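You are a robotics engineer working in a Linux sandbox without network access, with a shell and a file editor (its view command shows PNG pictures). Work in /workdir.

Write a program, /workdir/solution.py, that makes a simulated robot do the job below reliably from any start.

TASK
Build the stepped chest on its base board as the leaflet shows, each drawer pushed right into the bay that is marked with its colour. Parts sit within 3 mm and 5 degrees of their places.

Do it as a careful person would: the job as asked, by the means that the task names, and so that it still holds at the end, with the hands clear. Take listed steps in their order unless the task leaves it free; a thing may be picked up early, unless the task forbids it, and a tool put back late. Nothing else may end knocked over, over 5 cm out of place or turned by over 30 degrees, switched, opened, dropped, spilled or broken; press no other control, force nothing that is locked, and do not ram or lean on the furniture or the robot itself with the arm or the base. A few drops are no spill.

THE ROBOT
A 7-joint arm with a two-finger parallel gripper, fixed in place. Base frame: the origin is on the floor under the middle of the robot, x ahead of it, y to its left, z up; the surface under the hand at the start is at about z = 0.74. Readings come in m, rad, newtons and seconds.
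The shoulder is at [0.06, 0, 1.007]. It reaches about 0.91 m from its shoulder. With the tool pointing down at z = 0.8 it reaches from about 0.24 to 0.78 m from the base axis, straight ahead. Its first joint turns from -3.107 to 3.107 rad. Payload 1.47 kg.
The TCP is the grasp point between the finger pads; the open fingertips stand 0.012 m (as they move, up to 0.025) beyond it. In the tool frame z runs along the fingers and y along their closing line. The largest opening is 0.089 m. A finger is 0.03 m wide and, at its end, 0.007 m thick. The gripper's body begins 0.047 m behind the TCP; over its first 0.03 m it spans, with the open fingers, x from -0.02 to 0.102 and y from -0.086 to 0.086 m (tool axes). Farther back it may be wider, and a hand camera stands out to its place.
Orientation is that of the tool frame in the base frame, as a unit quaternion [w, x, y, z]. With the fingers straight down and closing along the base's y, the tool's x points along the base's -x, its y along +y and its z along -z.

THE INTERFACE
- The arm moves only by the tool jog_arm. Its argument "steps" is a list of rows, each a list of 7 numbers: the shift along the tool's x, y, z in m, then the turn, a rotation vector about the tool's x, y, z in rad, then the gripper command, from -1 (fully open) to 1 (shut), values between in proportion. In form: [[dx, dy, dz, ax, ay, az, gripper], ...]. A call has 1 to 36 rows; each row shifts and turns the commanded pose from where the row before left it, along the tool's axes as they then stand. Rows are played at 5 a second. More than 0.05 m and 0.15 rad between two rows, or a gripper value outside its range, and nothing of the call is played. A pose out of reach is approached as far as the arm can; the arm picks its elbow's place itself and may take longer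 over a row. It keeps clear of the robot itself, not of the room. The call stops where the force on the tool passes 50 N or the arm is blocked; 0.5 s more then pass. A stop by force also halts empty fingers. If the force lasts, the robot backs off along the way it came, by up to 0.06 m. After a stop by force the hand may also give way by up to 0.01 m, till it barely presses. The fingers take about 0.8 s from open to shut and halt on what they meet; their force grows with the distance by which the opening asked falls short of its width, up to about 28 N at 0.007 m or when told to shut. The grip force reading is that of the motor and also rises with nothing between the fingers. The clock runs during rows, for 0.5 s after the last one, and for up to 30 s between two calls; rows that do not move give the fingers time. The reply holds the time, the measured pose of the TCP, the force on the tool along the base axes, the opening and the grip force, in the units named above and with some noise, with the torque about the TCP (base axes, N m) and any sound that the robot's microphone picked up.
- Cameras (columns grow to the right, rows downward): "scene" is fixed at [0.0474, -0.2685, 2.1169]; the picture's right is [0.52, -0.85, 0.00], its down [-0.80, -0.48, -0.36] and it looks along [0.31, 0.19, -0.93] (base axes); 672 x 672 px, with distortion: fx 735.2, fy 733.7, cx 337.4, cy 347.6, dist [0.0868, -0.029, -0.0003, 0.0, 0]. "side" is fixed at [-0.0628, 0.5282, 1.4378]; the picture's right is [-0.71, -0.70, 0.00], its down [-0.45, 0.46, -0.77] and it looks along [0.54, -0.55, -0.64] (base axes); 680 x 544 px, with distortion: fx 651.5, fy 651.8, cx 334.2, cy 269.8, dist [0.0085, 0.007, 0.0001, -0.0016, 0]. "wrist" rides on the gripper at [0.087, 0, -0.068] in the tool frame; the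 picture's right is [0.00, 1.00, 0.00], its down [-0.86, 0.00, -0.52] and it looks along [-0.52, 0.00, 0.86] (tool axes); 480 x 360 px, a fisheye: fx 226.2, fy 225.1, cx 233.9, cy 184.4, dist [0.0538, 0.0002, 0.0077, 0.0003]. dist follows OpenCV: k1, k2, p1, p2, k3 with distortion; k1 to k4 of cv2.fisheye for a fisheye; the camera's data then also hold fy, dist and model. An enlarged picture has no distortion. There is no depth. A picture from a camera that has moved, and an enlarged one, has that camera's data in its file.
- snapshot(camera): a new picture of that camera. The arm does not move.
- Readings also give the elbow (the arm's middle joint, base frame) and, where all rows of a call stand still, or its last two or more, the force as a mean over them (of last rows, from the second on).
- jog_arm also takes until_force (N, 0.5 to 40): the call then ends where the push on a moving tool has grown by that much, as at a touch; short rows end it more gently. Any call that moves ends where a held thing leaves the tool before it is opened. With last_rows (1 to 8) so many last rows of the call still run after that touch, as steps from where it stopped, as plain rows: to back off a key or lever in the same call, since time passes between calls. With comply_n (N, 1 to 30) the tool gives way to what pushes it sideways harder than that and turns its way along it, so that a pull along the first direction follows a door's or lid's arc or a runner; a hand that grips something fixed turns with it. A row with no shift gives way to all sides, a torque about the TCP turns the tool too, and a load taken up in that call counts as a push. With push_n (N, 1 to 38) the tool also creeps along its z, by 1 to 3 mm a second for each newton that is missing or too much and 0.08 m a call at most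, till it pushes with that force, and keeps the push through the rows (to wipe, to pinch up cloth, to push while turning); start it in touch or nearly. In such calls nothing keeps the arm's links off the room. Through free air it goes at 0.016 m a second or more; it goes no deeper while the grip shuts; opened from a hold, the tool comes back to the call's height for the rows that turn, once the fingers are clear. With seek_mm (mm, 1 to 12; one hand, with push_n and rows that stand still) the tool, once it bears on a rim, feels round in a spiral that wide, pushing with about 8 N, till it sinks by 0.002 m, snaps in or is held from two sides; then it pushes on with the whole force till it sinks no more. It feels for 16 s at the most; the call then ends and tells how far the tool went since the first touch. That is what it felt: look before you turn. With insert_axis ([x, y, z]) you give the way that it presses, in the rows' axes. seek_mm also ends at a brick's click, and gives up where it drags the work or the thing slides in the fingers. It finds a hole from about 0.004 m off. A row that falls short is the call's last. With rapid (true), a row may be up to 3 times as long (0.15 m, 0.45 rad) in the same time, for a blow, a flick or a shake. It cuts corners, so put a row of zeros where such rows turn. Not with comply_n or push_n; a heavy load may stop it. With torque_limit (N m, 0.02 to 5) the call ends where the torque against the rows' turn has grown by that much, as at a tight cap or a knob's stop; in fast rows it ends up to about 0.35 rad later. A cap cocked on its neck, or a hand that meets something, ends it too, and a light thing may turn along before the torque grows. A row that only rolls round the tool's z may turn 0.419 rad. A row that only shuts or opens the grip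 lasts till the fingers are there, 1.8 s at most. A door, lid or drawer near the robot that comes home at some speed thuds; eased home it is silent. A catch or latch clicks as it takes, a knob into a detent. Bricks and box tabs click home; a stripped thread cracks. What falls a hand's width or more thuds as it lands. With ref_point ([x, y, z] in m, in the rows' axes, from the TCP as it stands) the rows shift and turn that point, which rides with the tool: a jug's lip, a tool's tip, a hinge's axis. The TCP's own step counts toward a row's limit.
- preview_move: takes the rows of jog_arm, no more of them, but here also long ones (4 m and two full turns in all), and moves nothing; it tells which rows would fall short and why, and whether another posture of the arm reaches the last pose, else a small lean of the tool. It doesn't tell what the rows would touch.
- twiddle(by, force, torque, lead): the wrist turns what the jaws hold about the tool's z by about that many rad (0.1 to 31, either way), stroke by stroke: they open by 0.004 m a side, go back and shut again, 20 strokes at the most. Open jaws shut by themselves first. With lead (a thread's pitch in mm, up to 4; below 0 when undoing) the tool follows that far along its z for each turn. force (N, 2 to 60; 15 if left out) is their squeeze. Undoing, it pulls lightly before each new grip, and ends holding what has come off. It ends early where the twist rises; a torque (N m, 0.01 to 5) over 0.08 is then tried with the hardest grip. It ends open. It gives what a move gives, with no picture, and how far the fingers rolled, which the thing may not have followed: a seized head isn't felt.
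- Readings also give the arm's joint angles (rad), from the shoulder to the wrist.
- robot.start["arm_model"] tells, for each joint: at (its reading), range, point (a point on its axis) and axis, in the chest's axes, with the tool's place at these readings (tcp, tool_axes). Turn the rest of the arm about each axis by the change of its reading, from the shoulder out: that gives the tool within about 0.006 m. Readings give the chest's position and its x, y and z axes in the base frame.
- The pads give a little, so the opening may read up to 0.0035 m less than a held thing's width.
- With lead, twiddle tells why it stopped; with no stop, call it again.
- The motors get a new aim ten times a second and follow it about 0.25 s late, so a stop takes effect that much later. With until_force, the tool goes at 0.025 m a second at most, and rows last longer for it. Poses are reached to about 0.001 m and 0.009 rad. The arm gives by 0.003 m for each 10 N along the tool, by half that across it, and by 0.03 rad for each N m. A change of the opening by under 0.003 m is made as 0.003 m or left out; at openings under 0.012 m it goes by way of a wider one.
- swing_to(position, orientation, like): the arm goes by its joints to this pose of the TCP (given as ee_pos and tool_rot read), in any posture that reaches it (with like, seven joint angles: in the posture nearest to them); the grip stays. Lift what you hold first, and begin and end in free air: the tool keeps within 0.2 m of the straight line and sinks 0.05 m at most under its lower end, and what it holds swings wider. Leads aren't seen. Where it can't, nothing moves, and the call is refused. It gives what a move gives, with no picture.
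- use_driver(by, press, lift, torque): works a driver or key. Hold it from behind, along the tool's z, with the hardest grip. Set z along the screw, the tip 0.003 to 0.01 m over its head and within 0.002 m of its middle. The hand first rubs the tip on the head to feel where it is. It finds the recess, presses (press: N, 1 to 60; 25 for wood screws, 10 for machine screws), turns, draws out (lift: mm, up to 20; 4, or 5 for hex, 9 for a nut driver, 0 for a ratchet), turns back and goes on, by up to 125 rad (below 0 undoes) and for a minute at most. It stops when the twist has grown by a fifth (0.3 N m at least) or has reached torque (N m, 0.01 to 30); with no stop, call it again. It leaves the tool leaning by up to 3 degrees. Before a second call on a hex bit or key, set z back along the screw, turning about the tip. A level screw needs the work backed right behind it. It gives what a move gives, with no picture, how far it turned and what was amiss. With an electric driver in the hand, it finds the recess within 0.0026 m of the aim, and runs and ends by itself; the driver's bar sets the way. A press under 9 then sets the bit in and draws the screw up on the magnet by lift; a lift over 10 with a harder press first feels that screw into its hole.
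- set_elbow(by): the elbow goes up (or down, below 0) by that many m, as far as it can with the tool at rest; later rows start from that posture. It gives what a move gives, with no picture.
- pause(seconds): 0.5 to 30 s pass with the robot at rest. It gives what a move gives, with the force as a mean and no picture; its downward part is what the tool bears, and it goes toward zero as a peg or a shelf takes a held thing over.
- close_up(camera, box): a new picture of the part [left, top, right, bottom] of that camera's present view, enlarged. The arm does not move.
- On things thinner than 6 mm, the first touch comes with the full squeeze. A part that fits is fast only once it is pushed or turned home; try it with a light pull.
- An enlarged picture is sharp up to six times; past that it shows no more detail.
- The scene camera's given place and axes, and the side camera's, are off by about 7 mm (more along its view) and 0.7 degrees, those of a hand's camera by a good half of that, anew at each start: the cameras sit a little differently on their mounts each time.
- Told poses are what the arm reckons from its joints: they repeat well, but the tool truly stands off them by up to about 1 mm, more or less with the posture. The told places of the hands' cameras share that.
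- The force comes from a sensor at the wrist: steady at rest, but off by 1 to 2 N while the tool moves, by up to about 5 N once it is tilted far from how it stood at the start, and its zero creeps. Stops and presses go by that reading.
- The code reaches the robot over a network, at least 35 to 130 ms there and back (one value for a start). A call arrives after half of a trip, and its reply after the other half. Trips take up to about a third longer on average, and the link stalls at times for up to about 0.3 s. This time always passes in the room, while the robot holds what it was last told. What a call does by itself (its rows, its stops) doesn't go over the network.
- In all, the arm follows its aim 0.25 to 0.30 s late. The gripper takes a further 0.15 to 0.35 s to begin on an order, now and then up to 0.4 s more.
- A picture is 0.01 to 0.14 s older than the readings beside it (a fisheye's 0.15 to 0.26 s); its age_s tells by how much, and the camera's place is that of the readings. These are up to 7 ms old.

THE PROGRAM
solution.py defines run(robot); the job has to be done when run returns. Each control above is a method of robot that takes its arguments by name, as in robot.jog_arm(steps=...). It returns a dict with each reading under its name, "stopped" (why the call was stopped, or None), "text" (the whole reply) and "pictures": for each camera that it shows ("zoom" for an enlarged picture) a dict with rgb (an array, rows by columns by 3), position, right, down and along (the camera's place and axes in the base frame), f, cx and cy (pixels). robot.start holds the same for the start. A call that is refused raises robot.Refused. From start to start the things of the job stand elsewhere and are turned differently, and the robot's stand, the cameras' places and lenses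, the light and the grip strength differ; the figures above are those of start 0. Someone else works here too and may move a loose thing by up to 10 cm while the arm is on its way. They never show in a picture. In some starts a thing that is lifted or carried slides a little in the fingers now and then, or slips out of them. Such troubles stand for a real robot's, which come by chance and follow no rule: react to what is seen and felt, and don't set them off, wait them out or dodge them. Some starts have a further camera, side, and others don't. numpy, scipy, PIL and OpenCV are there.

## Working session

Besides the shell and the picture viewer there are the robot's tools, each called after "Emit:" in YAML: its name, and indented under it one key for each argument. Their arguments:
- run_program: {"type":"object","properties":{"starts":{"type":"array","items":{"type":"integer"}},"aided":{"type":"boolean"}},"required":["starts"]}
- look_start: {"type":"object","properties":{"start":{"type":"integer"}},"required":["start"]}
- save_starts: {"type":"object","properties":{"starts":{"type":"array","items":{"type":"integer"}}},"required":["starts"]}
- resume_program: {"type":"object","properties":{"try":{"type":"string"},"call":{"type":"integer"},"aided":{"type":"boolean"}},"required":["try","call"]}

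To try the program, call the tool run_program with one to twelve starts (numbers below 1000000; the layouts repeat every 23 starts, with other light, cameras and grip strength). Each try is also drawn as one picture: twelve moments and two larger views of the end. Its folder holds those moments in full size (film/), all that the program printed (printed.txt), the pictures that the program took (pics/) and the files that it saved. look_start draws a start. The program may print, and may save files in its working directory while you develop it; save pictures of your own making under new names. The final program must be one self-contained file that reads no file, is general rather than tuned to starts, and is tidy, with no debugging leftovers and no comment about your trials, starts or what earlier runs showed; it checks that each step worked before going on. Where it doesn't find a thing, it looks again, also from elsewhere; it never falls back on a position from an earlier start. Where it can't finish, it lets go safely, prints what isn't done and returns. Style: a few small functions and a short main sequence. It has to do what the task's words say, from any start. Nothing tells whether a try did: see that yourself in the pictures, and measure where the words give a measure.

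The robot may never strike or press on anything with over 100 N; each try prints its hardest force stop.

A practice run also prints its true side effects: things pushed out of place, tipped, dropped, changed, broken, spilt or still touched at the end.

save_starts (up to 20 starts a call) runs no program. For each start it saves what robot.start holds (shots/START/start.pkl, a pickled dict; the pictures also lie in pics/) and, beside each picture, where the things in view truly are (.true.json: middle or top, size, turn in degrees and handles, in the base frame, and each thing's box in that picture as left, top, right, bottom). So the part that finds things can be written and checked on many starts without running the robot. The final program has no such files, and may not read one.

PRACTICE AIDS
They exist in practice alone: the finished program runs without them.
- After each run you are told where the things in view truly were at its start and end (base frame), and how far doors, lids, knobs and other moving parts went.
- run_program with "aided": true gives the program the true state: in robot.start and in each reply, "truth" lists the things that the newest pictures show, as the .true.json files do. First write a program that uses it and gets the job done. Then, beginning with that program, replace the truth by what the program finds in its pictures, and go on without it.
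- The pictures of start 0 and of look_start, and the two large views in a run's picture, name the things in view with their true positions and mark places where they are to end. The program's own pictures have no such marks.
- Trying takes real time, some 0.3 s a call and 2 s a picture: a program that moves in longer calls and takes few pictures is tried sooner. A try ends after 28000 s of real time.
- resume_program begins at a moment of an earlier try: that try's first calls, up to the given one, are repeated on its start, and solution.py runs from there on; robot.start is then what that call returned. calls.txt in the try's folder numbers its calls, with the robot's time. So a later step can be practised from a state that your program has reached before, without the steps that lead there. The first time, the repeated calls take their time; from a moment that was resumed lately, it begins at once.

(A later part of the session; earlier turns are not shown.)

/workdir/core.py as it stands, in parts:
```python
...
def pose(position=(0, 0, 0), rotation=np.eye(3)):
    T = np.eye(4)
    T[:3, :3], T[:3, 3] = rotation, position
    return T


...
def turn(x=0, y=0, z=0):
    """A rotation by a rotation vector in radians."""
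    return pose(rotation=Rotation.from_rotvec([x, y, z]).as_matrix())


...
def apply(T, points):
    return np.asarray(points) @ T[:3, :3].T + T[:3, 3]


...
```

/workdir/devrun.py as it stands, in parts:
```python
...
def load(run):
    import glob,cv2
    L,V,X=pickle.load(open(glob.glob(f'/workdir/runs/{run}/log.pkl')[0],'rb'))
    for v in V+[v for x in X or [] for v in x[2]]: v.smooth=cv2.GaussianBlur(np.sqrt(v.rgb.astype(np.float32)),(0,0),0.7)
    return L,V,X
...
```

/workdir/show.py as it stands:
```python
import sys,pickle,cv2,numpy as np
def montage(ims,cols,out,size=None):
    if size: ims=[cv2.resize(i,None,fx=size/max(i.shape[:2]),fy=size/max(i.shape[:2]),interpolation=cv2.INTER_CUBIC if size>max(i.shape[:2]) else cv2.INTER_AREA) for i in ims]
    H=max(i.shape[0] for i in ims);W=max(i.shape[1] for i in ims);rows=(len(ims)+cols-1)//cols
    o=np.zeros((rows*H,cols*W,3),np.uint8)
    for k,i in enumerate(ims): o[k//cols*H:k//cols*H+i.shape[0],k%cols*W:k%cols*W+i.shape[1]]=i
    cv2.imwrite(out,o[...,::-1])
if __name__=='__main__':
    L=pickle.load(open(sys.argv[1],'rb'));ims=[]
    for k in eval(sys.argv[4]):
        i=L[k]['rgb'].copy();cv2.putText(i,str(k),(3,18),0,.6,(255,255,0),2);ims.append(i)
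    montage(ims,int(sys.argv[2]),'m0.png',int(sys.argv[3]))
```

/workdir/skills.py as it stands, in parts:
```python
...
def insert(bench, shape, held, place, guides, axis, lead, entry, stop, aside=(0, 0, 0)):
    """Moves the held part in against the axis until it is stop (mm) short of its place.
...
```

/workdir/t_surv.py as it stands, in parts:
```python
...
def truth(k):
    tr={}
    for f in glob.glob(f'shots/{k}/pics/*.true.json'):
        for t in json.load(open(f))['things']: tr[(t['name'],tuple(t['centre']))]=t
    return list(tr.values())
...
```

```bash
cd /workdir; cat skills.py
```

```text
from collections import namedtuple
from contextlib import suppress
from scipy.optimize import linear_sum_assignment
from vision import *

Part = namedtuple("Part", "name shape place fit")
Thing = namedtuple("Thing", "name shape pose")
Grasp = namedtuple("Grasp", "pose width")
DRAWER_NAMES = ("left bay drawer", "middle bay drawer", "right bay drawer")


# ---------------------------------------------------------------- the bench

class Bench:
    """What is known of the bench: the fixtures, the chest so far and where the loose parts are."""
    BOARDS = {"wide top board": WIDE_TOP, "narrow top board": NARROW_TOP, "shelf board": SHELF}
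    RACKS = ((UPRIGHT_RACK, (-75, -25, 25, 75), UPRIGHTS),
             (PANEL_RACK, (-105, -35, 35, 105), {**PANELS, "crest strip": CREST}))

    def __init__(self, robot, plan):
        self.arm = Arm(robot)
        self.eye = Eye(self.arm)
        self.chest = calibrate(self.arm, self.eye)
        self.floor = self.chest[2, 3] - BASE_HEIGHT * MM
        self.fixtures = {TABLE: self.chest @ shift(z=-BASE_HEIGHT), BASE: self.chest, UNDERLAY: self.chest}
        self.wanted, self.built, self.stock, self.homes, self.surveys = list(plan), [], [], [], 0
        self.marks, self.spots = [], []

    def solids(self, but=None):
        things = [(thing.pose, thing.shape.blocks) for thing in self.built + self.stock if thing is not but]
        return [(T, shape.blocks) for shape, T in self.fixtures.items()] + things

    def vacant(self, shape, T):
        """Whether the middle of the shape lies outside the base board and the loose parts that are known."""
        middle = apply(T, shape.corners.mean(0))
        others = [(BASE, self.chest)] + [(thing.shape, thing.pose) for thing in self.stock]
        return not any((abs(apply(inv(P), middle) - other.corners.mean(0)) < np.ptp(other.corners, axis=0) / 2 + 10 * MM)[:2].all()
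                       for other, P in others)

    def candidates(self, views, shape, count):
        found = search(views, shape, self.floor, self.chest[:2, 3], np.array([0.37, 0.62]), count, 2 * MM)
        return ((score, T) for score, T in found if self.vacant(shape, T))

    def lacks(self, name):
        return [part.name for part in self.wanted].count(name) > [thing.name for thing in self.stock].count(name)

    def drawer_name(self, views, T):
        """The bay whose mark has the colour of this drawer's front, or None."""
        differences = np.linalg.norm(self.marks - colour_along(views, T, (-18, 3, 37), (18, 3, 37)), axis=1)
        return DRAWER_NAMES[differences.argmin()] if differences.min() < 4 else None

    def stock_drawers(self, views):
        fits = [refine(views, DRAWER, T @ flip, FLAT, (4, 3, 2, 1.2, 1.2)) for _, T in self.candidates(views, DRAWER, 20)
                for flip in (np.eye(4), shift(y=83.5) @ turn(z=np.pi))]
        for T, support in sorted(fits, key=lambda fit: -fit[1]):
            name = self.drawer_name(views, T)
            if support > 0.45 and self.lacks(name) and self.vacant(DRAWER, T):
                self.stock.append(Thing(name, DRAWER, T))
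                self.spots.append(apply(T, [0, 32 * MM, 0]))

    def stock_boards(self, views, name, shape):
        for score, T in self.candidates(views, shape, 12):
            T, support = refine(views, shape, T, FLAT, (4, 3, 2, 1.2, 1.2))
            if score > 0.6 and support > 0.6 and self.lacks(name):
                self.stock.append(Thing(name, shape, T))

    def stock_rack(self, views, rack, slots, shapes):
        """Finds a rack, looks at it from two sides and tells which part stands in which slot."""
        for T in [self.fixtures[rack]] if rack in self.fixtures else [T for _, T in self.candidates(views, rack, 3)]:
            T, close = refine(views, rack, T, FLAT, (4, 3, 2, 1.2, 1.2))[0], []
            for side in (-0.5, 0.5):
                self.arm.travel(self.eye.viewpoint(apply(T, [0, 0, 0.06]), 0.3, hand(heading(T) + np.pi / 2 + side, -0.7), 0.2))
                close.append(self.eye.look(apply(T, box_corners([(slots[0] - 30, slots[-1] + 30), (-45, 45), (10, 140)]) * MM), 0))
            T, _ = refine(close, rack, T, FLAT, (6, 4, 3, 2, 1.2, 1))
            fits = [[refine(close, shape, T @ shift(x, 0, shape.rest), (1.5, 1.5, 0.5, 10, 10, 10), (3, 2, 1.2, 1, 1),
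                            [(T, rack.blocks)]) for x in slots] for shape in shapes.values()]
            _, choice = linear_sum_assignment([[-support for _, support in row] for row in fits])
            found = [row[slot] for row, slot in zip(fits, choice)]
            print("  rack", *[f"{support:.2f}" for _, support in found], "others", f"{np.sort([s for row in fits for _, s in row])[-len(found) - 1]:.2f}")
            if np.mean([support for _, support in found]) > 0.35:
                self.fixtures[rack] = T
                self.stock += [Thing(name, shape, P) for (name, shape), (P, _) in zip(shapes.items(), found)]
                return

    def take_stock(self):
        """Surveys the bench, from somewhat different places each time."""
        views = survey(self.arm, self.eye, self.chest, (0, 0.07, -0.07)[self.surveys % 3])
        if not self.surveys:
            self.marks = np.array([colour_along(views, self.chest, (x0 + 3, -56, 0), (x1 - 3, -56, 0)) for x0, x1, _, _ in MARKS])
        self.surveys += 1
        self.stock, self.spots = [], free_spots(views, self.chest)
        self.stock_drawers(views)
        for name, shape in self.BOARDS.items():
            if self.lacks(name):
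                self.stock_boards(views, name, shape)
        for rack, slots, shapes in self.RACKS:
            if any(map(self.lacks, shapes)):
                self.stock_rack(views, rack, slots, {name: shape for name, shape in shapes.items() if self.lacks(name)})
        if PANEL_RACK in self.fixtures:
            self.fixtures[LEAFLET] = self.fixtures[PANEL_RACK]
        self.homes += [thing for thing in self.stock if thing.shape is not DRAWER]
        print("  stock", len(self.stock), "lacks", [part.name for part in self.wanted if self.lacks(part.name)], "spots", len(self.spots))

    def find(self, name):
        """The loose parts of that name."""
        for _ in range(4):
            found = [thing for thing in self.stock if thing.name == name]
            if found:
                return found
            self.take_stock()
        raise Trouble("it was not found")

    def forget(self, thing):
        self.stock = [other for other in self.stock if other is not thing]


# ---------------------------------------------------------------- taking and carrying

LEANS = (0, 0.18, 0.35, 0.5)
FRONT, BACK, LEFT = -np.pi / 2, np.pi / 2, np.pi
PLAY = 12


def pinch(at, depth, width, camera_side, lean=0.0):
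    """A grasp from above whose fingers cross the point at (mm) and end depth beyond it."""
    return Grasp(shift(*at) @ hand(camera_side, lean) @ shift(z=depth - tip_length(width)), width)


def corner_pinch(at, width, camera_side, lean):
    """A grasp that has the fingertips' corners away from the camera at that point (mm)."""
    return Grasp(shift(*at) @ hand(camera_side, lean) @ shift(15, 0, -tip_length(width)), width)


def can_grasp(bench, T, grasp, but=None):
    """Whether the hand has room and reach for this grasp on a part at T."""
    path, obstacles = [shift(z=rise) @ T @ grasp.pose for rise in (0, 25, 60)], boxes(bench.solids(but)[1:])
    blocks = hand_blocks(grasp.width + PLAY)
    return gap(boxes([(P, blocks) for P in path]), obstacles) > 0 and bench.arm.reaches(path[0], path[-1])


def grip(bench, thing, grasp, lift):
    """Looks closely, grips the thing and lifts it; returns its pose in the tool frame."""
    arm, T = bench.arm, thing.pose
    arm.set_opening(grasp.width + PLAY, wait=False)
    arm.travel(shift(z=50) @ T @ grasp.pose)
    view = bench.eye.look(apply(T, thing.shape.corners), 10)
    T, support = refine([view], thing.shape, T, (3, 3, 0.5, 1, 1, 20), blockers=bench.solids(thing))
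    print(f"{thing.name[:9]} {support:.2f}", end=" ")
    bench.forget(thing)
    bench.last_seen = T[:3, 3]
    if support < 0.45:
        raise Trouble("it is not where it was")
    arm.go(shift(z=30) @ T @ grasp.pose, rest=0)
    if arm.move(T @ grasp.pose, speed=10, until_force=8):
        raise Trouble("the fingers met something")
    arm.set_opening(0)
    if abs(arm.opening - grasp.width + 0.3) > 0.5: print(f"w{arm.opening - grasp.width:.1f}", end=" ")
    if abs(arm.opening + 1.5 - grasp.width) > 3.5:
        raise Trouble("the fingers did not close on it")
    arm.holding = arm.opening
    held = step_pose(step_between(arm.pose, T @ grasp.pose) * (1, 0, 1, 0, 1, 0)) @ inv(grasp.pose)
    arm.go(shift(z=lift) @ arm.aim, speed=10, rest=0)
    return held


def routes(bench, shape, held, T):
    """Tool paths that take the held part clear of everything to the tool pose T, low and short ones first."""
    arm, obstacles, blocks = bench.arm, boxes(bench.solids()), hand_blocks(bench.arm.opening)
    middle = held @ pose(shape.corners.mean(0))
    A, B = arm.aim @ middle, T @ middle
    start, end = A[:3, 3], B[:3, 3]
    vias = [(start + end) / 2] + [apply(bench.chest, np.array([x, y, 0]) * MM)
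                                  for x in range(-300, 301, 50) for y in range(-150, 151, 50)]
    options = [(np.linalg.norm((via - start)[:2]) + np.linalg.norm((via - end)[:2]) + 3 * rise + 0.25 * long_way,
                max(start[2], end[2]) + rise, via, long_way)
               for via in vias for rise in np.arange(0, 0.22, 0.02) for long_way in (False, True)]
    for _, height, via, long_way in sorted(options, key=lambda option: option[0]):
        path = []
        for P in sweep(A, B, [(*point[:2], height) for point in (start, via, end)], long_way):
            path.append(P @ inv(middle))
            if gap(boxes([(path[-1], blocks), (path[-1] @ held, shape.blocks)]), obstacles) < 11:
                break
        else:
            yield long_way, path + [T]


def carry(bench, shape, held, T):
    tries = {False: 0, True: 0}
    for long_way, path in routes(bench, shape, held, T):
        tries[long_way] += 1
        if tries[long_way] <= 4 and bench.arm.can_follow(path):
            print(f"c{len(path)}h{((path[0] @ held)[2, 3] - bench.floor) * 1e3:.0f}" + "long" * long_way, end=" ")
            return bench.arm.go(*path, rest=2)
        if min(tries.values()) >= 4:
            break
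    print("carry high", end=" ")
    bench.arm.travel(T)


def let_go(arm, away):
    arm.set_opening(arm.opening + 8)
    arm.go(shift(*away) @ arm.aim, speed=10, rest=2)


def set_down(bench, thing, held, T):
    """Puts the held thing down at T, where it counts as a loose part again."""
    arm = bench.arm
    carry(bench, thing.shape, held, shift(z=25) @ T @ inv(held))
    held = measure_held(bench, thing.shape, held, [bench.eye.look(apply(arm.pose @ held, thing.shape.corners), 10)])
    arm.go(shift(z=8) @ T @ inv(held), rest=0)
    arm.glide((0, 0, -9), speed=2, until_force=3)
    let_go(arm, (0, 0, 50))
    bench.stock.insert(0, thing._replace(pose=T))


def restage(bench, thing, grasps):
    """Moves a thing to where one of the grasps can take it: a board to its rails, a drawer to the bare mat."""
    if thing.shape is DRAWER:
        handles = [pinch((0, 36, 32), 18, 46.4, side, lean) for lean in (0, -0.25, 0.25) for side in (BACK, FRONT)]
        spots = sorted(bench.spots, key=lambda spot: np.linalg.norm(spot - thing.pose[:3, 3]))
        places = [pose(spot, bench.chest[:3, :3]) @ shift(y=-32) for spot in spots]
    else:
        raise Trouble("the hand cannot get at it")
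    for handle in (handle for handle in handles if can_grasp(bench, thing.pose, handle, thing)):
        for T in places:
            free = gap(boxes([(shift(z=3) @ T, thing.shape.blocks)]), boxes(bench.solids(thing))) > 1
            if free and can_grasp(bench, T, handle, thing) and any(can_grasp(bench, T, grasp, thing) for grasp in grasps):
                return set_down(bench, thing, grip(bench, thing, handle, 25), T)
    raise Trouble("the hand cannot get at it")


def take(bench, part, grasps, lift):
    """Grips such a part with the first grasp that the hand has room for; returns its pose in the tool frame."""
    for _ in range(3):
        things = bench.find(part.name)
        for thing in things:
            for grasp in grasps:
                if can_grasp(bench, thing.pose, grasp, thing):
                    return grip(bench, thing, grasp, lift)
        print("restage", end=" ")
        restage(bench, things[0], grasps)
    raise Trouble("the hand cannot get at it")


# ---------------------------------------------------------------- aiming and checking

UP, OUT = (0, 0, 1), (0, -1, 0)


def measure_held(bench, shape, held, views):
    """The part's pose in the tool frame as the pictures show it; it may have slid between the pads."""
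    tool, closing, pads = views[0].tool, abs(held[1, :3]) > 0.7, shift(z=15)

    def fitted(slide, play, reaches):
        spread = np.r_[np.where(closing, 0.5, play), np.where(closing, 7 * play, 6)]
        return refine(views, shape, tool @ slide @ held, spread, reaches, bench.solids(), (inv(held) @ pads)[:3, 3])
    firm = fitted(np.eye(4), 0.6, (1.5, 1, 0.7, 0.5, 0.5))
    slid = max((fitted(pads @ shift(z=sag) @ turn(y=tilt) @ inv(pads), 5, (4, 3, 2, 1.2, 0.7, 0.5, 0.5))
                for sag in (0, 5) for tilt in (-0.15, -0.07, 0, 0.07, 0.15)), key=lambda fit: fit[1])
    print(f"held {firm[1]:.2f}", *[f"SLID {slid[1]:.2f}", step_between(tool @ held, slid[0]) * 1e3] * (slid[1] > firm[1] + 0.08), end=" ")
    return inv(tool) @ (slid if slid[1] > firm[1] + 0.08 else firm)[0]


def measure_guides(bench, guides, view, point, load):
    """How far the things that guide a part stand off their places, at that base-frame point."""
    offsets, weights = [np.zeros(3)], [0.1]
    for guide in guides:
        T, support = refine([view], guide.shape, guide.pose, (0.7, 0.7, 0.5, 3, 3, 6), (2, 1.2, 0.7, 0.5, 0.5),
                            [load] + bench.solids())
        offsets.append(apply(T @ inv(guide.pose), point) - point)
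        weights.append(support)
    return pose(np.average(offsets, axis=0, weights=weights))


def insert(bench, shape, held, place, guides, axis, lead, entry, stop, aside=(0, 0, 0)):
    """Moves the held part in against the axis until it is stop (mm) short of its place.
    Its point lead meets the guides entry (mm) short of the place; it is first measured that far aside from there."""
    arm, axis = bench.arm, np.array(axis)
    way, lead, tail = place[:3, :3] @ axis, np.array(lead) * MM, (lead + axis * (entry - stop)) * MM
    mouth, stand = apply(place @ shift(*axis * entry), lead), place @ shift(*axis * (entry + 14) + aside)
    carry(bench, shape, held, stand @ inv(held))
    for _ in range(6):
        views = [bench.eye.look(apply(arm.pose @ held, shape.corners), 10),
                 bench.eye.look(mouth + box_corners([(-42, 42)] * 2 + [(-12, 12)]) * MM, 0)]
        held = measure_held(bench, shape, held, views)
        goal = measure_guides(bench, guides, views[1], mouth, (views[1].tool @ held, shape.blocks)) @ place
        arm.go(goal @ shift(*axis * (entry + 10)) @ inv(held), rest=0)
        arm.settle(goal @ shift(*axis * (entry + 2)) @ inv(held), apply(held, lead), way)

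        def to_go(point, short):
            return (apply(goal, point) - apply(arm.pose @ held, point)) / MM + way * short
        if not arm.glide(way * (to_go(lead, max(entry - 5, stop)) @ way), speed=1.5, rest=2, until_force=5):
            for _ in range(3):
                if not arm.glide(to_go(tail, stop), speed=4, rest=2, until_force=10):
                    break
        left = -to_go(lead, stop) @ way
        if left > 2 or arm.reply["stopped"]: print(f"left {left:.1f}", *[np.round(arm.reply["force"])] * bool(arm.reply["stopped"]), end=" ")
        if left < 3:
            return
        arm.glide(way * (to_go(lead, entry + 8) @ way), speed=5)
        arm.go(stand @ inv(held), speed=15, rest=2)
    raise Trouble("it did not go in")


def place_of(bench, part):
    return bench.chest @ shift(*part.place)


def bay_sides(bench, part):
    """The two uprights of the part's bay."""
    return [thing for thing in bench.built[:4] if abs((inv(place_of(bench, part)) @ thing.pose)[0, 3]) < 40 * MM]


def check(bench, part):
    """How far (mm) the part's corners are from their places."""
    place = place_of(bench, part)
    view = bench.eye.look(apply(place, part.shape.corners), 10)
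    T, support = refine([view], part.shape, place, (2, 2, 2, 20, 20, 20), blockers=bench.solids())
    print(f"ok {support:.2f} {np.linalg.norm(apply(T, part.shape.corners) - apply(place, part.shape.corners), axis=1).max() * 1e3:.1f}", end="")


# ---------------------------------------------------------------- the kinds of parts

def fit_upright(bench, part):
    held = take(bench, part, [pinch((0, 0, part.shape.plan_z), 18, 9, FRONT, lean) for lean in LEANS], 35)
    insert(bench, part.shape, held, place_of(bench, part), [Thing("base", BASE, bench.chest)], UP, (0, 0, -12), 12, -1.5)
    let_go(bench.arm, (0, 0, 45))
    check(bench, part)


def fit_panel(bench, part):
    held = take(bench, part, [pinch((-2, 0, part.shape.size[2]), 16, 4, LEFT, lean) for lean in LEANS], 40)
    entry = ROOFS[max(0, BAYS.index(part.place[0]) - 1)]
    insert(bench, part.shape, held @ turn(z=np.pi), place_of(bench, part), bay_sides(bench, part), UP, (0, 0, 0), entry, -1.5, (0, 45, 0))
    let_go(bench.arm, (0, 0, 45))
    check(bench, part)


def fit_crest(bench, part):
    held = take(bench, part, [pinch((0, 0, 22.5), 12, 6, LEFT, lean) for lean in LEANS], 30)
    guides = [thing for thing in bench.built if thing.shape is WIDE_TOP]
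    insert(bench, part.shape, held @ turn(z=np.pi), place_of(bench, part), guides, UP, (0, 0, -7.5), 7.5, -1.5, (0, 30, 0))
    let_go(bench.arm, (0, 0, 45))
    check(bench, part)


def fit_wide_top(bench, part):
    held = take(bench, part, [pinch((0, 25, 8), 7.5, 68.7, FRONT)], 25)
    insert(bench, part.shape, held, place_of(bench, part), bay_sides(bench, part), UP, (0, 0, 0), 7.5, -1.5)
    let_go(bench.arm, (0, 0, 45))
    check(bench, part)


def fit_narrow_top(bench, part):
    """The taller upright leaves no room for a finger, so the board is set down behind its place and pushed home."""
    arm, place = bench.arm, place_of(bench, part)
    held = take(bench, part, [pinch((0, 50, 8), 11, 57.8, FRONT)], 25)
    insert(bench, part.shape, held, place @ shift(0.5, 12.5), bay_sides(bench, part), UP, (0, 0, 0), 12, 7.5, (14, 0, 0))
    let_go(arm, (0, 0, 20))
    pusher = place @ pinch((2, 46.9 + 15, 8), 10, 24, FRONT).pose
    arm.go(pusher @ shift(-22, 0, -22), rest=0)
    arm.set_opening(24)
    arm.go(pusher @ shift(-22), speed=10)
    arm.move(pusher, speed=2, until_force=5, rest=2)
    arm.go(pusher @ shift(-5), pusher @ shift(-5, 0, -45), rest=2)
    check(bench, part)


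def push_home(bench, part, face, opening, distance):
    """Pushes the part's point face (mm) to its place with the edges of the fingertips."""
    arm, out = bench.arm, bench.chest[:3, :3] @ OUT
    pusher = place_of(bench, part) @ corner_pinch(face, opening, FRONT, 0.42).pose
    arm.go(shift(*out * (distance + 12)) @ pusher, speed=15, rest=0)
    arm.set_opening(opening)
    stopped = arm.move(pusher, speed=3, until_force=6, rest=2)
    print(f"push {(arm.pose - pusher)[:3, 3] @ out * 1e3:.1f}", *[np.round(arm.reply["force"])] * bool(stopped), end=" ")
    arm.go(shift(*out * 30) @ pusher, speed=10, rest=0)
    arm.set_opening(70)


def fit_shelf(bench, part):
    held = take(bench, part, [corner_pinch((0, -25.5, -2), 52.8, FRONT, 0.25)], 25)
    insert(bench, part.shape, held, place_of(bench, part) @ shift(z=0.3), bay_sides(bench, part), OUT, (0, 39.5, 3), 80, 20)
    let_go(bench.arm, bench.chest[:3, :3] @ OUT * 25)
    push_home(bench, part, (0, -39.5, 1), 20, 20)
    check(bench, part)


def fit_drawer(bench, part):
    held = take(bench, part, [corner_pinch((0, 19, 15), 46.4, FRONT, 0.25)], 30)
    stop = 40 if part.place[2] == 0 else 25
    insert(bench, part.shape, held, place_of(bench, part) @ shift(z=2), bay_sides(bench, part), OUT, (0, 77.5, 0), 80, stop)
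    let_go(bench.arm, bench.chest[:3, :3] @ OUT * 45)
    push_home(bench, part, (0, -13, 17), 0, stop)
    check(bench, part)


def look_around(bench, point, extent):
    """Pictures of the bench within extent (mm) of a point, from above and from four sides."""
    arm, point, views = bench.arm, np.array([*point[:2], bench.floor + 0.02]), []
    for aside, ahead in ((0, 0.1), (0.45, 0.1), (0, -0.3), (-0.45, 0.1), (0, 0.5)):
        attitude = turn(z=np.arctan2(point[1], point[0])) @ turn(aside, ahead) @ hand(0, -0.3)
        T = bench.eye.viewpoint(point, 0.38, attitude, 0.3)
        with suppress(Trouble):
            arm.travel(pose([*arm.overhead(T)[:2, 3], 1.07], T[:3, :3]))
            views.append(bench.eye.look(point + box_corners([(-extent, extent)] * 2 + [(-20, 30)]) * MM, 0))
    return views


def fit(bench, part):
    arm = bench.arm
    for attempt in range(5):
        try:
            part.fit(bench, part)
            bench.wanted.remove(part)
            bench.built.append(Thing(part.name, part.shape, place_of(bench, part)))
            return
        except Trouble as trouble:
            print(f"\n!! {part.name}: {trouble} @{arm.robot.n} w{arm.opening:.1f}", arm.pose[:3, 3] * 1e3)
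            if arm.holding or "found" in str(trouble) or "get at" in str(trouble):
                raise
            point = arm.pose[:3, 3]
            arm.go(shift(z=40) @ arm.aim)
            arm.set_opening(88)
            import devrun
            devrun.EXTRA.append((part.name, point, look_around(bench, point, 140), bench.solids()))
            bench.take_stock()
    raise Trouble("it could not be fitted")


PLAN = [Part(name, shape, (x, 0, 0), fit_upright) for (name, shape), x in zip(UPRIGHTS.items(), COLUMNS)]
PLAN += [Part(name, shape, (x, 37.3, 0), fit_panel) for (name, shape), x in zip(PANELS.items(), BAYS)]
PLAN += [Part("narrow top board", NARROW_TOP, (BAYS[bay] + 5.55, 0, ROOFS[bay]), fit_narrow_top) for bay in (2, 1)]
PLAN += [Part("wide top board", WIDE_TOP, (BAYS[0], 0, ROOFS[0]), fit_wide_top)]
PLAN += [Part("shelf board", SHELF, (BAYS[bay], -4.5, ROOFS[level]), fit_shelf) for bay, level in ((0, 2), (0, 1), (1, 2))]
PLAN += [Part(name, DRAWER, (BAYS[bay], -42.7, z), fit_drawer) for bay, name in enumerate(DRAWER_NAMES) for z in FLOORS[:3 - bay]]
PLAN += [Part("crest strip", CREST, (BAYS[0], 28, ROOFS[0] + 8), fit_crest)]
```

```bash
cd /workdir; cat hunt.py t11.py devrun.py dev_main.py dev_drop.py fake.py
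```

```text
from scipy.spatial import cKDTree
from vision import *


def unit(vectors):
    return vectors / (np.linalg.norm(vectors, axis=-1, keepdims=True) + 1e-12)


def edge_rays(view):
    """The straight edges in a picture, as pairs of base-frame rays through their ends."""
    detector = cv2.createLineSegmentDetector(quant=1.2)
    found = [detector.detect(np.uint8(view.smooth[..., channel] * 16))[0] for channel in (0, 1)]
    ends = np.concatenate([np.zeros((0, 1, 4))] + [lines for lines in found if lines is not None]).reshape(-1, 2, 2)
    ends = ends[np.linalg.norm(ends[:, 0] - ends[:, 1], axis=1) > 11]
    return np.dstack([(ends - view.centre) / view.f, np.ones(ends.shape[:2])]) @ view.camera[:3, :3].T


def edge_strength(view, lines):
    """How clearly (0 to 1) the picture shows an edge along each base-frame line."""
    ends = view.pixels(lines)
    spots = np.rint(np.linspace(ends[:, 0], ends[:, 1], 9, axis=1)[:, 1:-1]).astype(int)
    shown = view.inside(spots)
    slopes = np.stack(np.gradient(view.smooth, axis=(0, 1)), -1)[spots[..., 1] * shown, spots[..., 0] * shown]
    run = unit(ends[:, 1] - ends[:, 0])[:, None, None]
    across = np.linalg.norm((slopes * run * [1, -1]).sum(-1), axis=-1)
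    along = np.linalg.norm((slopes * run[..., ::-1]).sum(-1), axis=-1)
    return (across / (across + 2 * along + 0.2) * shown).mean(1)


def lines_in_space(views, floor, known):
    """Straight edges that several pictures agree on and that do not lie on the known solids, the clearest first."""
    rays, (middles, axes, halves), found = [edge_rays(view) for view in views], boxes(known), []
    for view, own in zip(views, rays):
        others = [(other, theirs) for other, theirs in zip(views, rays) if other is not view]
        normals = [unit(np.cross(theirs[:, 0], theirs[:, 1])) for _, theirs in others]
        offsets = [normal @ (other.camera - view.camera)[:3, 3] for normal, (other, _) in zip(normals, others)]
        depths = (np.concatenate(offsets) / (own @ np.concatenate(normals).T + 1e-12)).swapaxes(1, 2)
        heights = view.camera[2, 3] + own[:, None, :, 2] * depths - floor
        segment, partner = np.nonzero(((heights > -4 * MM) & (heights < 180 * MM)).all(-1))
        lines = view.camera[:3, 3] + own[segment] * depths[segment, partner, :, None]
        scores = np.sort([edge_strength(other, lines) for other, _ in others], axis=0)[-3:].mean(0)
        order = np.argsort(-scores)
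        best = order[np.unique(segment[order], return_index=True)[1]]
        found += [(scores[k], lines[k]) for k in best if scores[k] > 0.4]
    kept = []
    for _, line in sorted(found, key=lambda entry: -entry[0] * np.linalg.norm(entry[1][0] - entry[1][1]) ** 0.5):
        inner = np.linspace(*line, 5)[1:-1]
        outside = (abs((inner[:, None, None] - middles[:, None]) @ axes.swapaxes(1, 2))[:, :, 0] - halves).max(-1)
        if outside.min(1).max() > 2 * MM and not any(cKDTree(np.linspace(*other, 60)).query(inner)[0].max() < 2.5 * MM for other in kept):
            kept.append(line)
    return np.reshape(kept, (-1, 2, 3))


def corners_of(lines):
    """For each two lines at right angles and close together: a frame along them, their distance and their extents."""
    way = unit(lines[:, 1] - lines[:, 0])
    i, j = np.nonzero(abs(way @ way.T) < 0.17)
    z = unit(np.cross(way[i], way[j]))
    axes = np.stack([way[i], np.cross(z, way[i]), z], -1)
    first, second = (lines[i] - lines[i, :1]) @ axes, (lines[j] - lines[i, :1]) @ axes
    origin = second[..., 0].mean(1)
    frames = np.tile(np.eye(4), (len(i), 1, 1))
    frames[:, :3, :3], frames[:, :3, 3] = axes, lines[i, 0] + way[i] * origin[:, None]
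    extents = np.c_[first[..., 0] - origin[:, None], second[..., 1]] * [1, -1, 1, -1]
    near = extents.max(1) < 40 * MM
    return frames[near], second[near, :, 2].mean(1), extents[near]


def pose_guesses(lines, shape, count):
    """Distinct poses that lay the shape's edges on the most of these lines."""
    edges = shape.edges[np.linalg.norm(shape.edges[:, 1] - shape.edges[:, 0], axis=1) > 10 * MM]
    seen, seen_apart, seen_extents = corners_of(lines)
    own, apart, extents = corners_of(np.concatenate([edges, edges[:, ::-1]]))
    i, j = np.nonzero((abs(seen_apart[:, None] - apart) < 3 * MM) & (seen_extents[:, None] > extents - 5 * MM).all(-1))
    backs = own[j] @ np.linalg.inv(seen[i])
    points = np.concatenate([np.linspace(*line, int(np.linalg.norm(line[1] - line[0]) / (8 * MM)) + 2) for line in lines])
    tree, scores = cKDTree(np.linspace(edges[:, 0], edges[:, 1], 50).reshape(-1, 3)), []
    for back in backs:
        scores.append(np.maximum(0, 1 - tree.query(apply(back, points), distance_upper_bound=5 * MM)[0] / (5 * MM)).sum())
    print(len(lines), len(seen), len(own), len(backs), end=" ")
    guesses = []
    for k in np.argsort(scores)[::-1]:
        T = inv(backs[k])
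        if all(abs(apply(T, shape.corners) - apply(other, shape.corners)).max() > 6 * MM for other in guesses):
            guesses.append(T)
        if len(guesses) == count:
            break
    return guesses
import devrun,time,sys
from t_surv import *
from hunt import *
from skills import PLAN
SH={p.name:p.shape for p in PLAN}
L,V,X=devrun.load(sys.argv[1]);ims=[]
for i,(n,p,vs,s) in enumerate(X):
    t=time.time();floor=s[0][0][2,3]
    s=[x for x in s if abs(x[1][0,2,1]-.3)>1e-6]
    lines=lines_in_space(vs,floor,s)
    im=vs[0].rgb.copy()
    for l in lines:
        a,b=vs[0].pixels(l);h=(l[:,2].mean()-floor)/.06
        cv2.line(im,tuple((a*16).astype(int)),tuple((b*16).astype(int)),(int(min(255,h*255)),255-int(min(255,h*255)),255),1,cv2.LINE_AA,4)
    print(i,n,len(lines),round(time.time()-t,1))
    ims.append(cv2.resize(im,(360,360),interpolation=cv2.INTER_AREA))
montage(ims,4,'m0.png')
"""development hooks: logs every fit with its pictures"""
import sys,pickle,copy,traceback,time
sys.path.insert(0,'/workdir')
import numpy as np
import core,vision
np.set_printoptions(suppress=True,precision=1,linewidth=200)
LOG=[];VIEWS=[];EXTRA=[]
_refine=vision.refine
def refine(views,shape,T,*a,**k):
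    o=_refine(views,shape,T,*a,**k)
    if len(views)<=2:
        ids=[]
        for v in views:
            if not any(v is w for w in VIEWS): VIEWS.append(v)
            ids.append([v is w for w in VIEWS].index(True))
        LOG.append(dict(who=sys._getframe(1).f_code.co_name,ids=ids,shape=shape,T0=T,T=o[0],sup=o[1],a=a,k=k))
    return o
vision.refine=refine
def bare(v):
    w=copy.copy(v);w.smooth=None;w.eye=copy.copy(v.eye);w.eye.arm=None;w.eye.lens=None;return w
def dump():
    pickle.dump((LOG,[bare(v) for v in VIEWS],[(n,p,[bare(v) for v in vs],s) for n,p,vs,s in EXTRA]),open('log.pkl','wb'))
def load(run):
    import glob,cv2
    L,V,X=pickle.load(open(glob.glob(f'/workdir/runs/{run}/log.pkl')[0],'rb'))
    for v in V+[v for x in X or [] for v in x[2]]: v.smooth=cv2.GaussianBlur(np.sqrt(v.rgb.astype(np.float32)),(0,0),0.7)
    return L,V,X
class Counting:
    def __init__(s,robot,n=0):
        global CALLS;CALLS=open('trace.txt','w');s.__dict__.update(r=robot,n=n,start=robot.start,Refused=robot.Refused)
    def __getattr__(s,k):
        f=getattr(s.r,k)
        def g(*a,**kw):
            s.n+=1;r=f(*a,**kw)
            if 'ee_pos' in r and k!='close_up':
                who=[x.name for x in traceback.extract_stack()[-7:-1] if x.name not in('<genexpr>','move','go','g')][-3:]
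                CALLS.write(f"{s.n} {k} {'/'.join(who)} p{(np.array(r['ee_pos'])*1e3).round(1)} q{' '.join(f'{x:.2f}' for x in r['joint angles'])} w{r['grip_width']*1e3:.1f} F{np.round(r['force'],1)} {r['stopped'] or ''} {r.get('sound','') or ''}\n");CALLS.flush()
            elif k=='preview_move' and 'fall short' in r['text']: CALLS.write(f"{s.n} {r['text'][:200]}\n")
            return r
        return g
def shapes():
    v=vision
    return [v.BASE,*v.UPRIGHTS.values(),*v.PANELS.values(),v.CREST,v.NARROW_TOP,v.WIDE_TOP,v.SHELF,v.DRAWER,v.UPRIGHT_RACK,v.PANEL_RACK,v.TABLE,v.LEAFLET,v.UNDERLAY]
class P(pickle.Pickler):
    def persistent_id(s,o):
        for i,x in enumerate(shapes()):
            if o is x: return i
class U(pickle.Unpickler):
    def persistent_load(s,i): return shapes()[i]
def save(bench,tag):
    import skills
    a=bench.arm
    st=dict(error=bench.eye.error,grip=a.grip,aim=a.aim,holding=a.holding,wanted=[skills.PLAN.index(p) for p in bench.wanted],start=dict(a.robot.start),
        extra={k:v for k,v in bench.__dict__.items() if k not in('arm','eye','wanted')})
    st['start']['pictures']={'wrist':st['start']['pictures']['wrist']}
    P(open(f'cp{tag}.pkl','wb')).dump(st)
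def restore(robot,path):
    import skills
    st=U(open(path,'rb')).load();now=robot.start;robot.start=st['start']
    b=skills.Bench.__new__(skills.Bench);b.arm=core.Arm(robot);b.eye=core.Eye(b.arm)
    b.arm.read(now,False);b.arm.aim=st['aim'];b.arm.grip=st['grip'];b.arm.holding=st['holding'];b.eye.error=st['error']
    b.wanted=[skills.PLAN[i] for i in st['wanted']]
    b.__dict__.update(st['extra']);return b
import sys,time
sys.path.insert(0,'/workdir')
import devrun
from skills import *
RESUME=None
UNTIL=20
def run(robot):
    robot=devrun.Counting(robot)
    try:
        bench=devrun.restore(robot,'/workdir/runs/'+RESUME+'.pkl') if RESUME else Bench(robot,PLAN)
        for k,part in list(enumerate(PLAN))[len(bench.built):UNTIL]:
            fit(bench,part)
            devrun.save(bench,k+1)
            print(f' cp{k+1}@{robot.n} v{len(devrun.VIEWS)}')
    except Trouble as e: print('TROUBLE',e)
    finally:
        devrun.dump();print('cpu',round(time.process_time()))
import sys,time
sys.path.insert(0,'/workdir')
import devrun
from skills import *
def run(robot):
    robot=devrun.Counting(robot)
    bench=devrun.restore(robot,'/workdir/runs/018_start4/cp2.pkl');arm=bench.arm
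    D=corner_pinch((0,19,15),46.4,FRONT,.25)
    G={13:(D,(120,-100,90)),16:(D,(-10,-105,130)),18:(D,(130,60,120)),2:(pinch((0,0,82),18,9,FRONT,.5),(-170,110,60)),3:(pinch((0,0,38),18,9,FRONT,.35),(-60,130,120)),
       4:(pinch((-2,0,125.5),16,4,LEFT,.18),(230,50,50)),5:(pinch((-2,0,81.5),16,4,LEFT,.18),(70,130,150)),6:(pinch((-2,0,37.5),16,4,LEFT,.18),(50,0,120)),
       19:(pinch((0,0,22.5),12,6,LEFT,.35),(280,-60,120)),7:(pinch((0,50,8),11,57.8,FRONT),(-190,-60,110)),
       10:(corner_pinch((0,-25.5,-2),52.8,FRONT,.25),(-330,70,100))}
    try:
        for k,(g,at) in G.items():
            part=PLAN[k];thing=bench.find(part.name)[0]
            try:
                held=grip(bench,thing,g,40)
                P=arm.aim@held;p=apply(bench.chest,(np.array(at)-[0,0,18])*MM)
                T=pose(p)@turn(z=.3)@pose(rotation=P[:3,:3])
                while gap(boxes([(T,part.shape.blocks),(T@inv(held),hand_blocks(88))]),boxes(bench.solids()))<8: T=shift(z=10)@T
                arm.travel(T@inv(held))
                arm.set_opening(88);arm.glide((0,0,30))
                vs=look_around(bench,p,140)
                devrun.EXTRA.append((part.name,p,vs,bench.solids()));devrun.save(bench,f'd{k}');print('@',robot.n,len(vs))
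            except Trouble as e: print(e);arm.set_opening(60)
    finally: devrun.dump()
import pickle,devrun
from skills import *
class R:
    Refused=Exception;n=0
def bench_of(path):
    r=R();st=devrun.U(open(f'/workdir/runs/{path}.pkl','rb')).load();r.start=st['start']
    return devrun.restore(r,f'/workdir/runs/{path}.pkl')
```

```bash
cd /workdir; cat t_surv.py lg.py; cat > t12.py <<'E'
import devrun,sys
from t_surv import *
L,V,X=devrun.load(sys.argv[1])
montage([cv2.resize(x[2][0].rgb,(400,400),interpolation=cv2.INTER_AREA) for x in X],4,'m0.png')
for x in X: print(x[0],len(x[2]),x[2][0].f)
E
python3 t12.py 022_start4
```

```text
import sys,pickle,json,glob,time
from vision import *
from show import montage
np.set_printoptions(suppress=True,precision=1,linewidth=200)
def truth(k):
    tr={}
    for f in glob.glob(f'shots/{k}/pics/*.true.json'):
        for t in json.load(open(f))['things']: tr[(t['name'],tuple(t['centre']))]=t
    return list(tr.values())
def load(k):
    V,base=pickle.load(open(f'runs/008_start{k}/views.pkl','rb'))
    return V,base,truth(k)
def draw(v,items,z=1):
    im=cv2.resize(v.rgb,None,fx=z,fy=z,interpolation=cv2.INTER_CUBIC)
    for shape,T in items:
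        for a,b in (v.pixels(apply(T,shape.edges))+.5)*z-.5:
            if abs(np.r_[a,b]).max()<3000*z: cv2.line(im,tuple((a*16).astype(int)),tuple((b*16).astype(int)),(0,255,255),1,cv2.LINE_AA,4)
    return im
def near(tr,T,shape):
    c=apply(T,shape.corners.mean(0))
    t=min(tr,key=lambda t:np.linalg.norm(np.array(t['centre'])-c))
    return t['name'][:14],((c-t['centre'])*1e3).round(1),round((np.degrees(heading(T))-t['yaw']+180)%360-180,1)
if __name__=='__main__':
  for k in (0,3,5,6,8,11):
    V,base,tr=load(k);floor=base[2,3]-.018;print('start',k)
    for name,shape,n in [('narrow',NARROW_TOP,4),('wide',WIDE_TOP,2),('shelf',SHELF,5),('drawer',DRAWER,8)]:
        t0=time.process_time()
        R=search(V,shape,floor,(.55,base[1,3]),np.array([.35,.62]),n,grain=2*MM);t1=time.process_time()
        o=[]
        for s,T in R:
            T,sup=refine(V,shape,T,FLAT,(4,3,2,1.2,1.2))
            nm,d,y=near(tr,T,shape)
            o.append(f'{s:.2f}/{sup:.2f} {nm[:4]} {np.linalg.norm(d[:2]):.0f} {y:.0f}')
        print(' ',name,f'{t1-t0:.1f}s',' | '.join(o))
# python3 lg.py run cols size sel  : overlays of logged fits
import sys,devrun
from t_surv import *
L,V,X=devrun.load(sys.argv[1])
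ids=sorted({i for l in L for i in l['ids']})
sel=eval('ids'+sys.argv[4]) if sys.argv[4][0]=='[' and ':' in sys.argv[4] else eval(sys.argv[4])
ims=[];size=int(sys.argv[3])
for i in sel:
    ls=[l for l in L if i in l['ids']];v=V[i];z=size/480
    im=cv2.resize(v.rgb,None,fx=z,fy=z,interpolation=cv2.INTER_CUBIC)
    if len(sys.argv)<6:
      for l in [l for k,l in enumerate(ls) if l['who']!='fitted' or k==0][-3:]:
        bl=l['k'].get('blockers',l['a'][2] if len(l['a'])>2 else ())
        pts,px,run,_=edge_points(v,l['shape'],l['T'],bl)
        for p in (px+.5)*z-.5: cv2.circle(im,tuple((p*16).astype(int)),12,(0,255,255),-1,cv2.LINE_AA,4)
    for l in [l for k,l in enumerate(ls) if l['who']!='fitted' or k==0][-3:]: print(i,l['who'],round(l['sup'],2),step_between(l['T0'],l['T'])*1e3,'at',l['T'][:3,3]*1e3)
    cv2.putText(im,str(i),(3,18),0,.6,(255,255,0),2);ims.append(im)
montage(ims,int(sys.argv[2]),'m0.png')
left bay drawer 4 435.6
middle bay drawer 5 502.5
right bay drawer 5 448.5
medium upright 5 384.5
short upright 5 436.8
tall back panel 5 389.9
medium back panel 5 460.4
short back panel 5 503.3
crest strip 4 364.3
shelf board 5 341.5
```

View /workdir/m0.png

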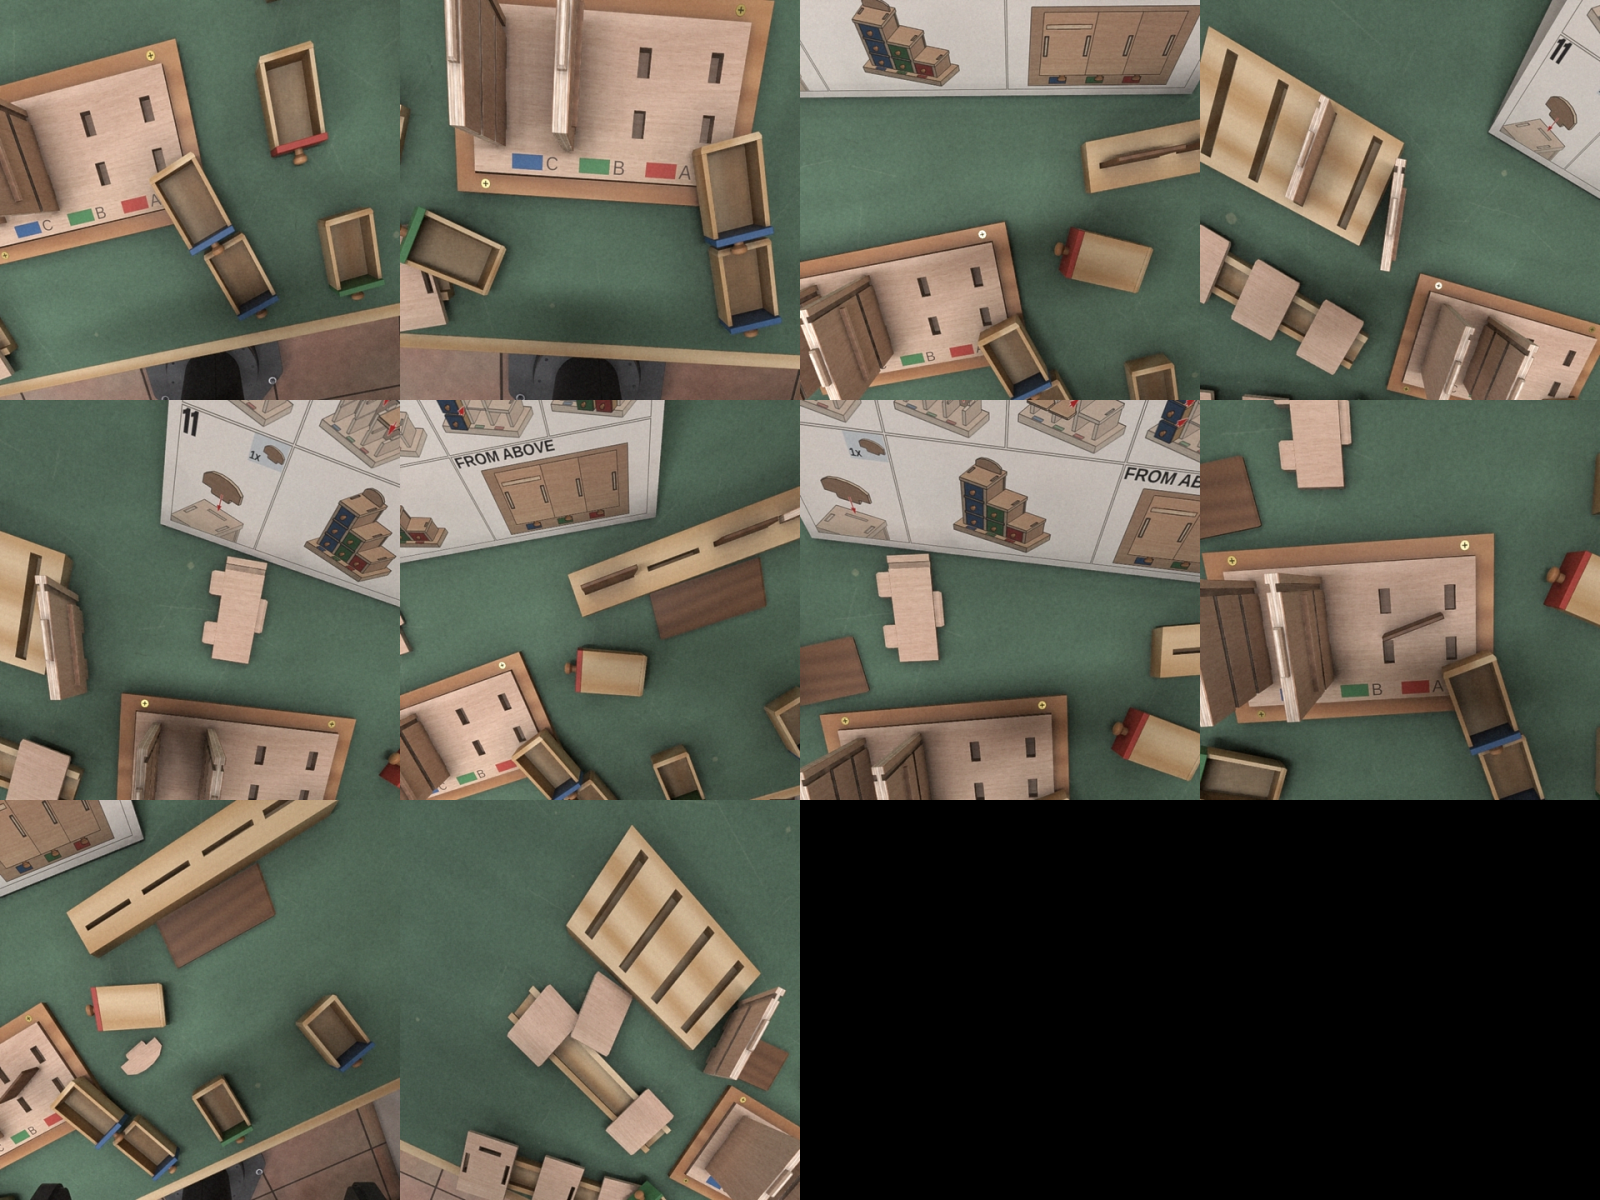

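```bash
cd /workdir; cat > t13.py <<'E'
from t_surv import *
for k in range(12):
    tr=truth(k)
    if k==0: print(sorted({t['name'] for t in tr})); 
    b=[t for t in tr if 'base' in t['name']][0];B=pose(b['centre'])@turn(z=np.radians(b['yaw']))
    o=[]
    for t in sorted(tr,key=lambda t:t['name']):
        if any(w in t['name'] for w in('leaflet','rack','rail','stand','tray','jig','instr')):
            c=apply(inv(B),t['centre'])*1e3;o.append(f"{t['name'][:12]} {c[0]:.0f},{c[1]:.0f},{c[2]:.0f} y{t['yaw']-b['yaw']:.0f}"+(f" s{np.array(t['size'])*1e3}" if k==0 else ''))
    print(k,np.array(b['centre'][:2])*1e3,' | '.join(o))
E
python3 t13.py; python3 - <<'E'
import sys;sys.path.insert(0,'/workdir')
from t_surv import *
montage([cv2.resize(cv2.imread(glob.glob(f'shots/{k}/pics/*scene.png')[0])[...,::-1],(530,530),interpolation=cv2.INTER_AREA) for k in (1,2,5,7,9,10)],3,'m0.png')
E
```

```text
['blue chest drawer', 'crest strip', 'medium back panel', 'medium upright', 'narrow top board', 'shelf board', 'short back panel', 'short upright', 'tall back panel', 'tall end upright', 'tall inner upright', 'wide top board']Traceback (most recent call last):
  File "/workdir/t13.py", line 5, in <module>
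    b=[t for t in tr if 'base' in t['name']][0];B=pose(b['centre'])@turn(z=np.radians(b['yaw']))
      ~~~~~~~~~~~~~~~~~~~~~~~~~~~~~~~~~~~~~~^^^
IndexError: list index out of range
```

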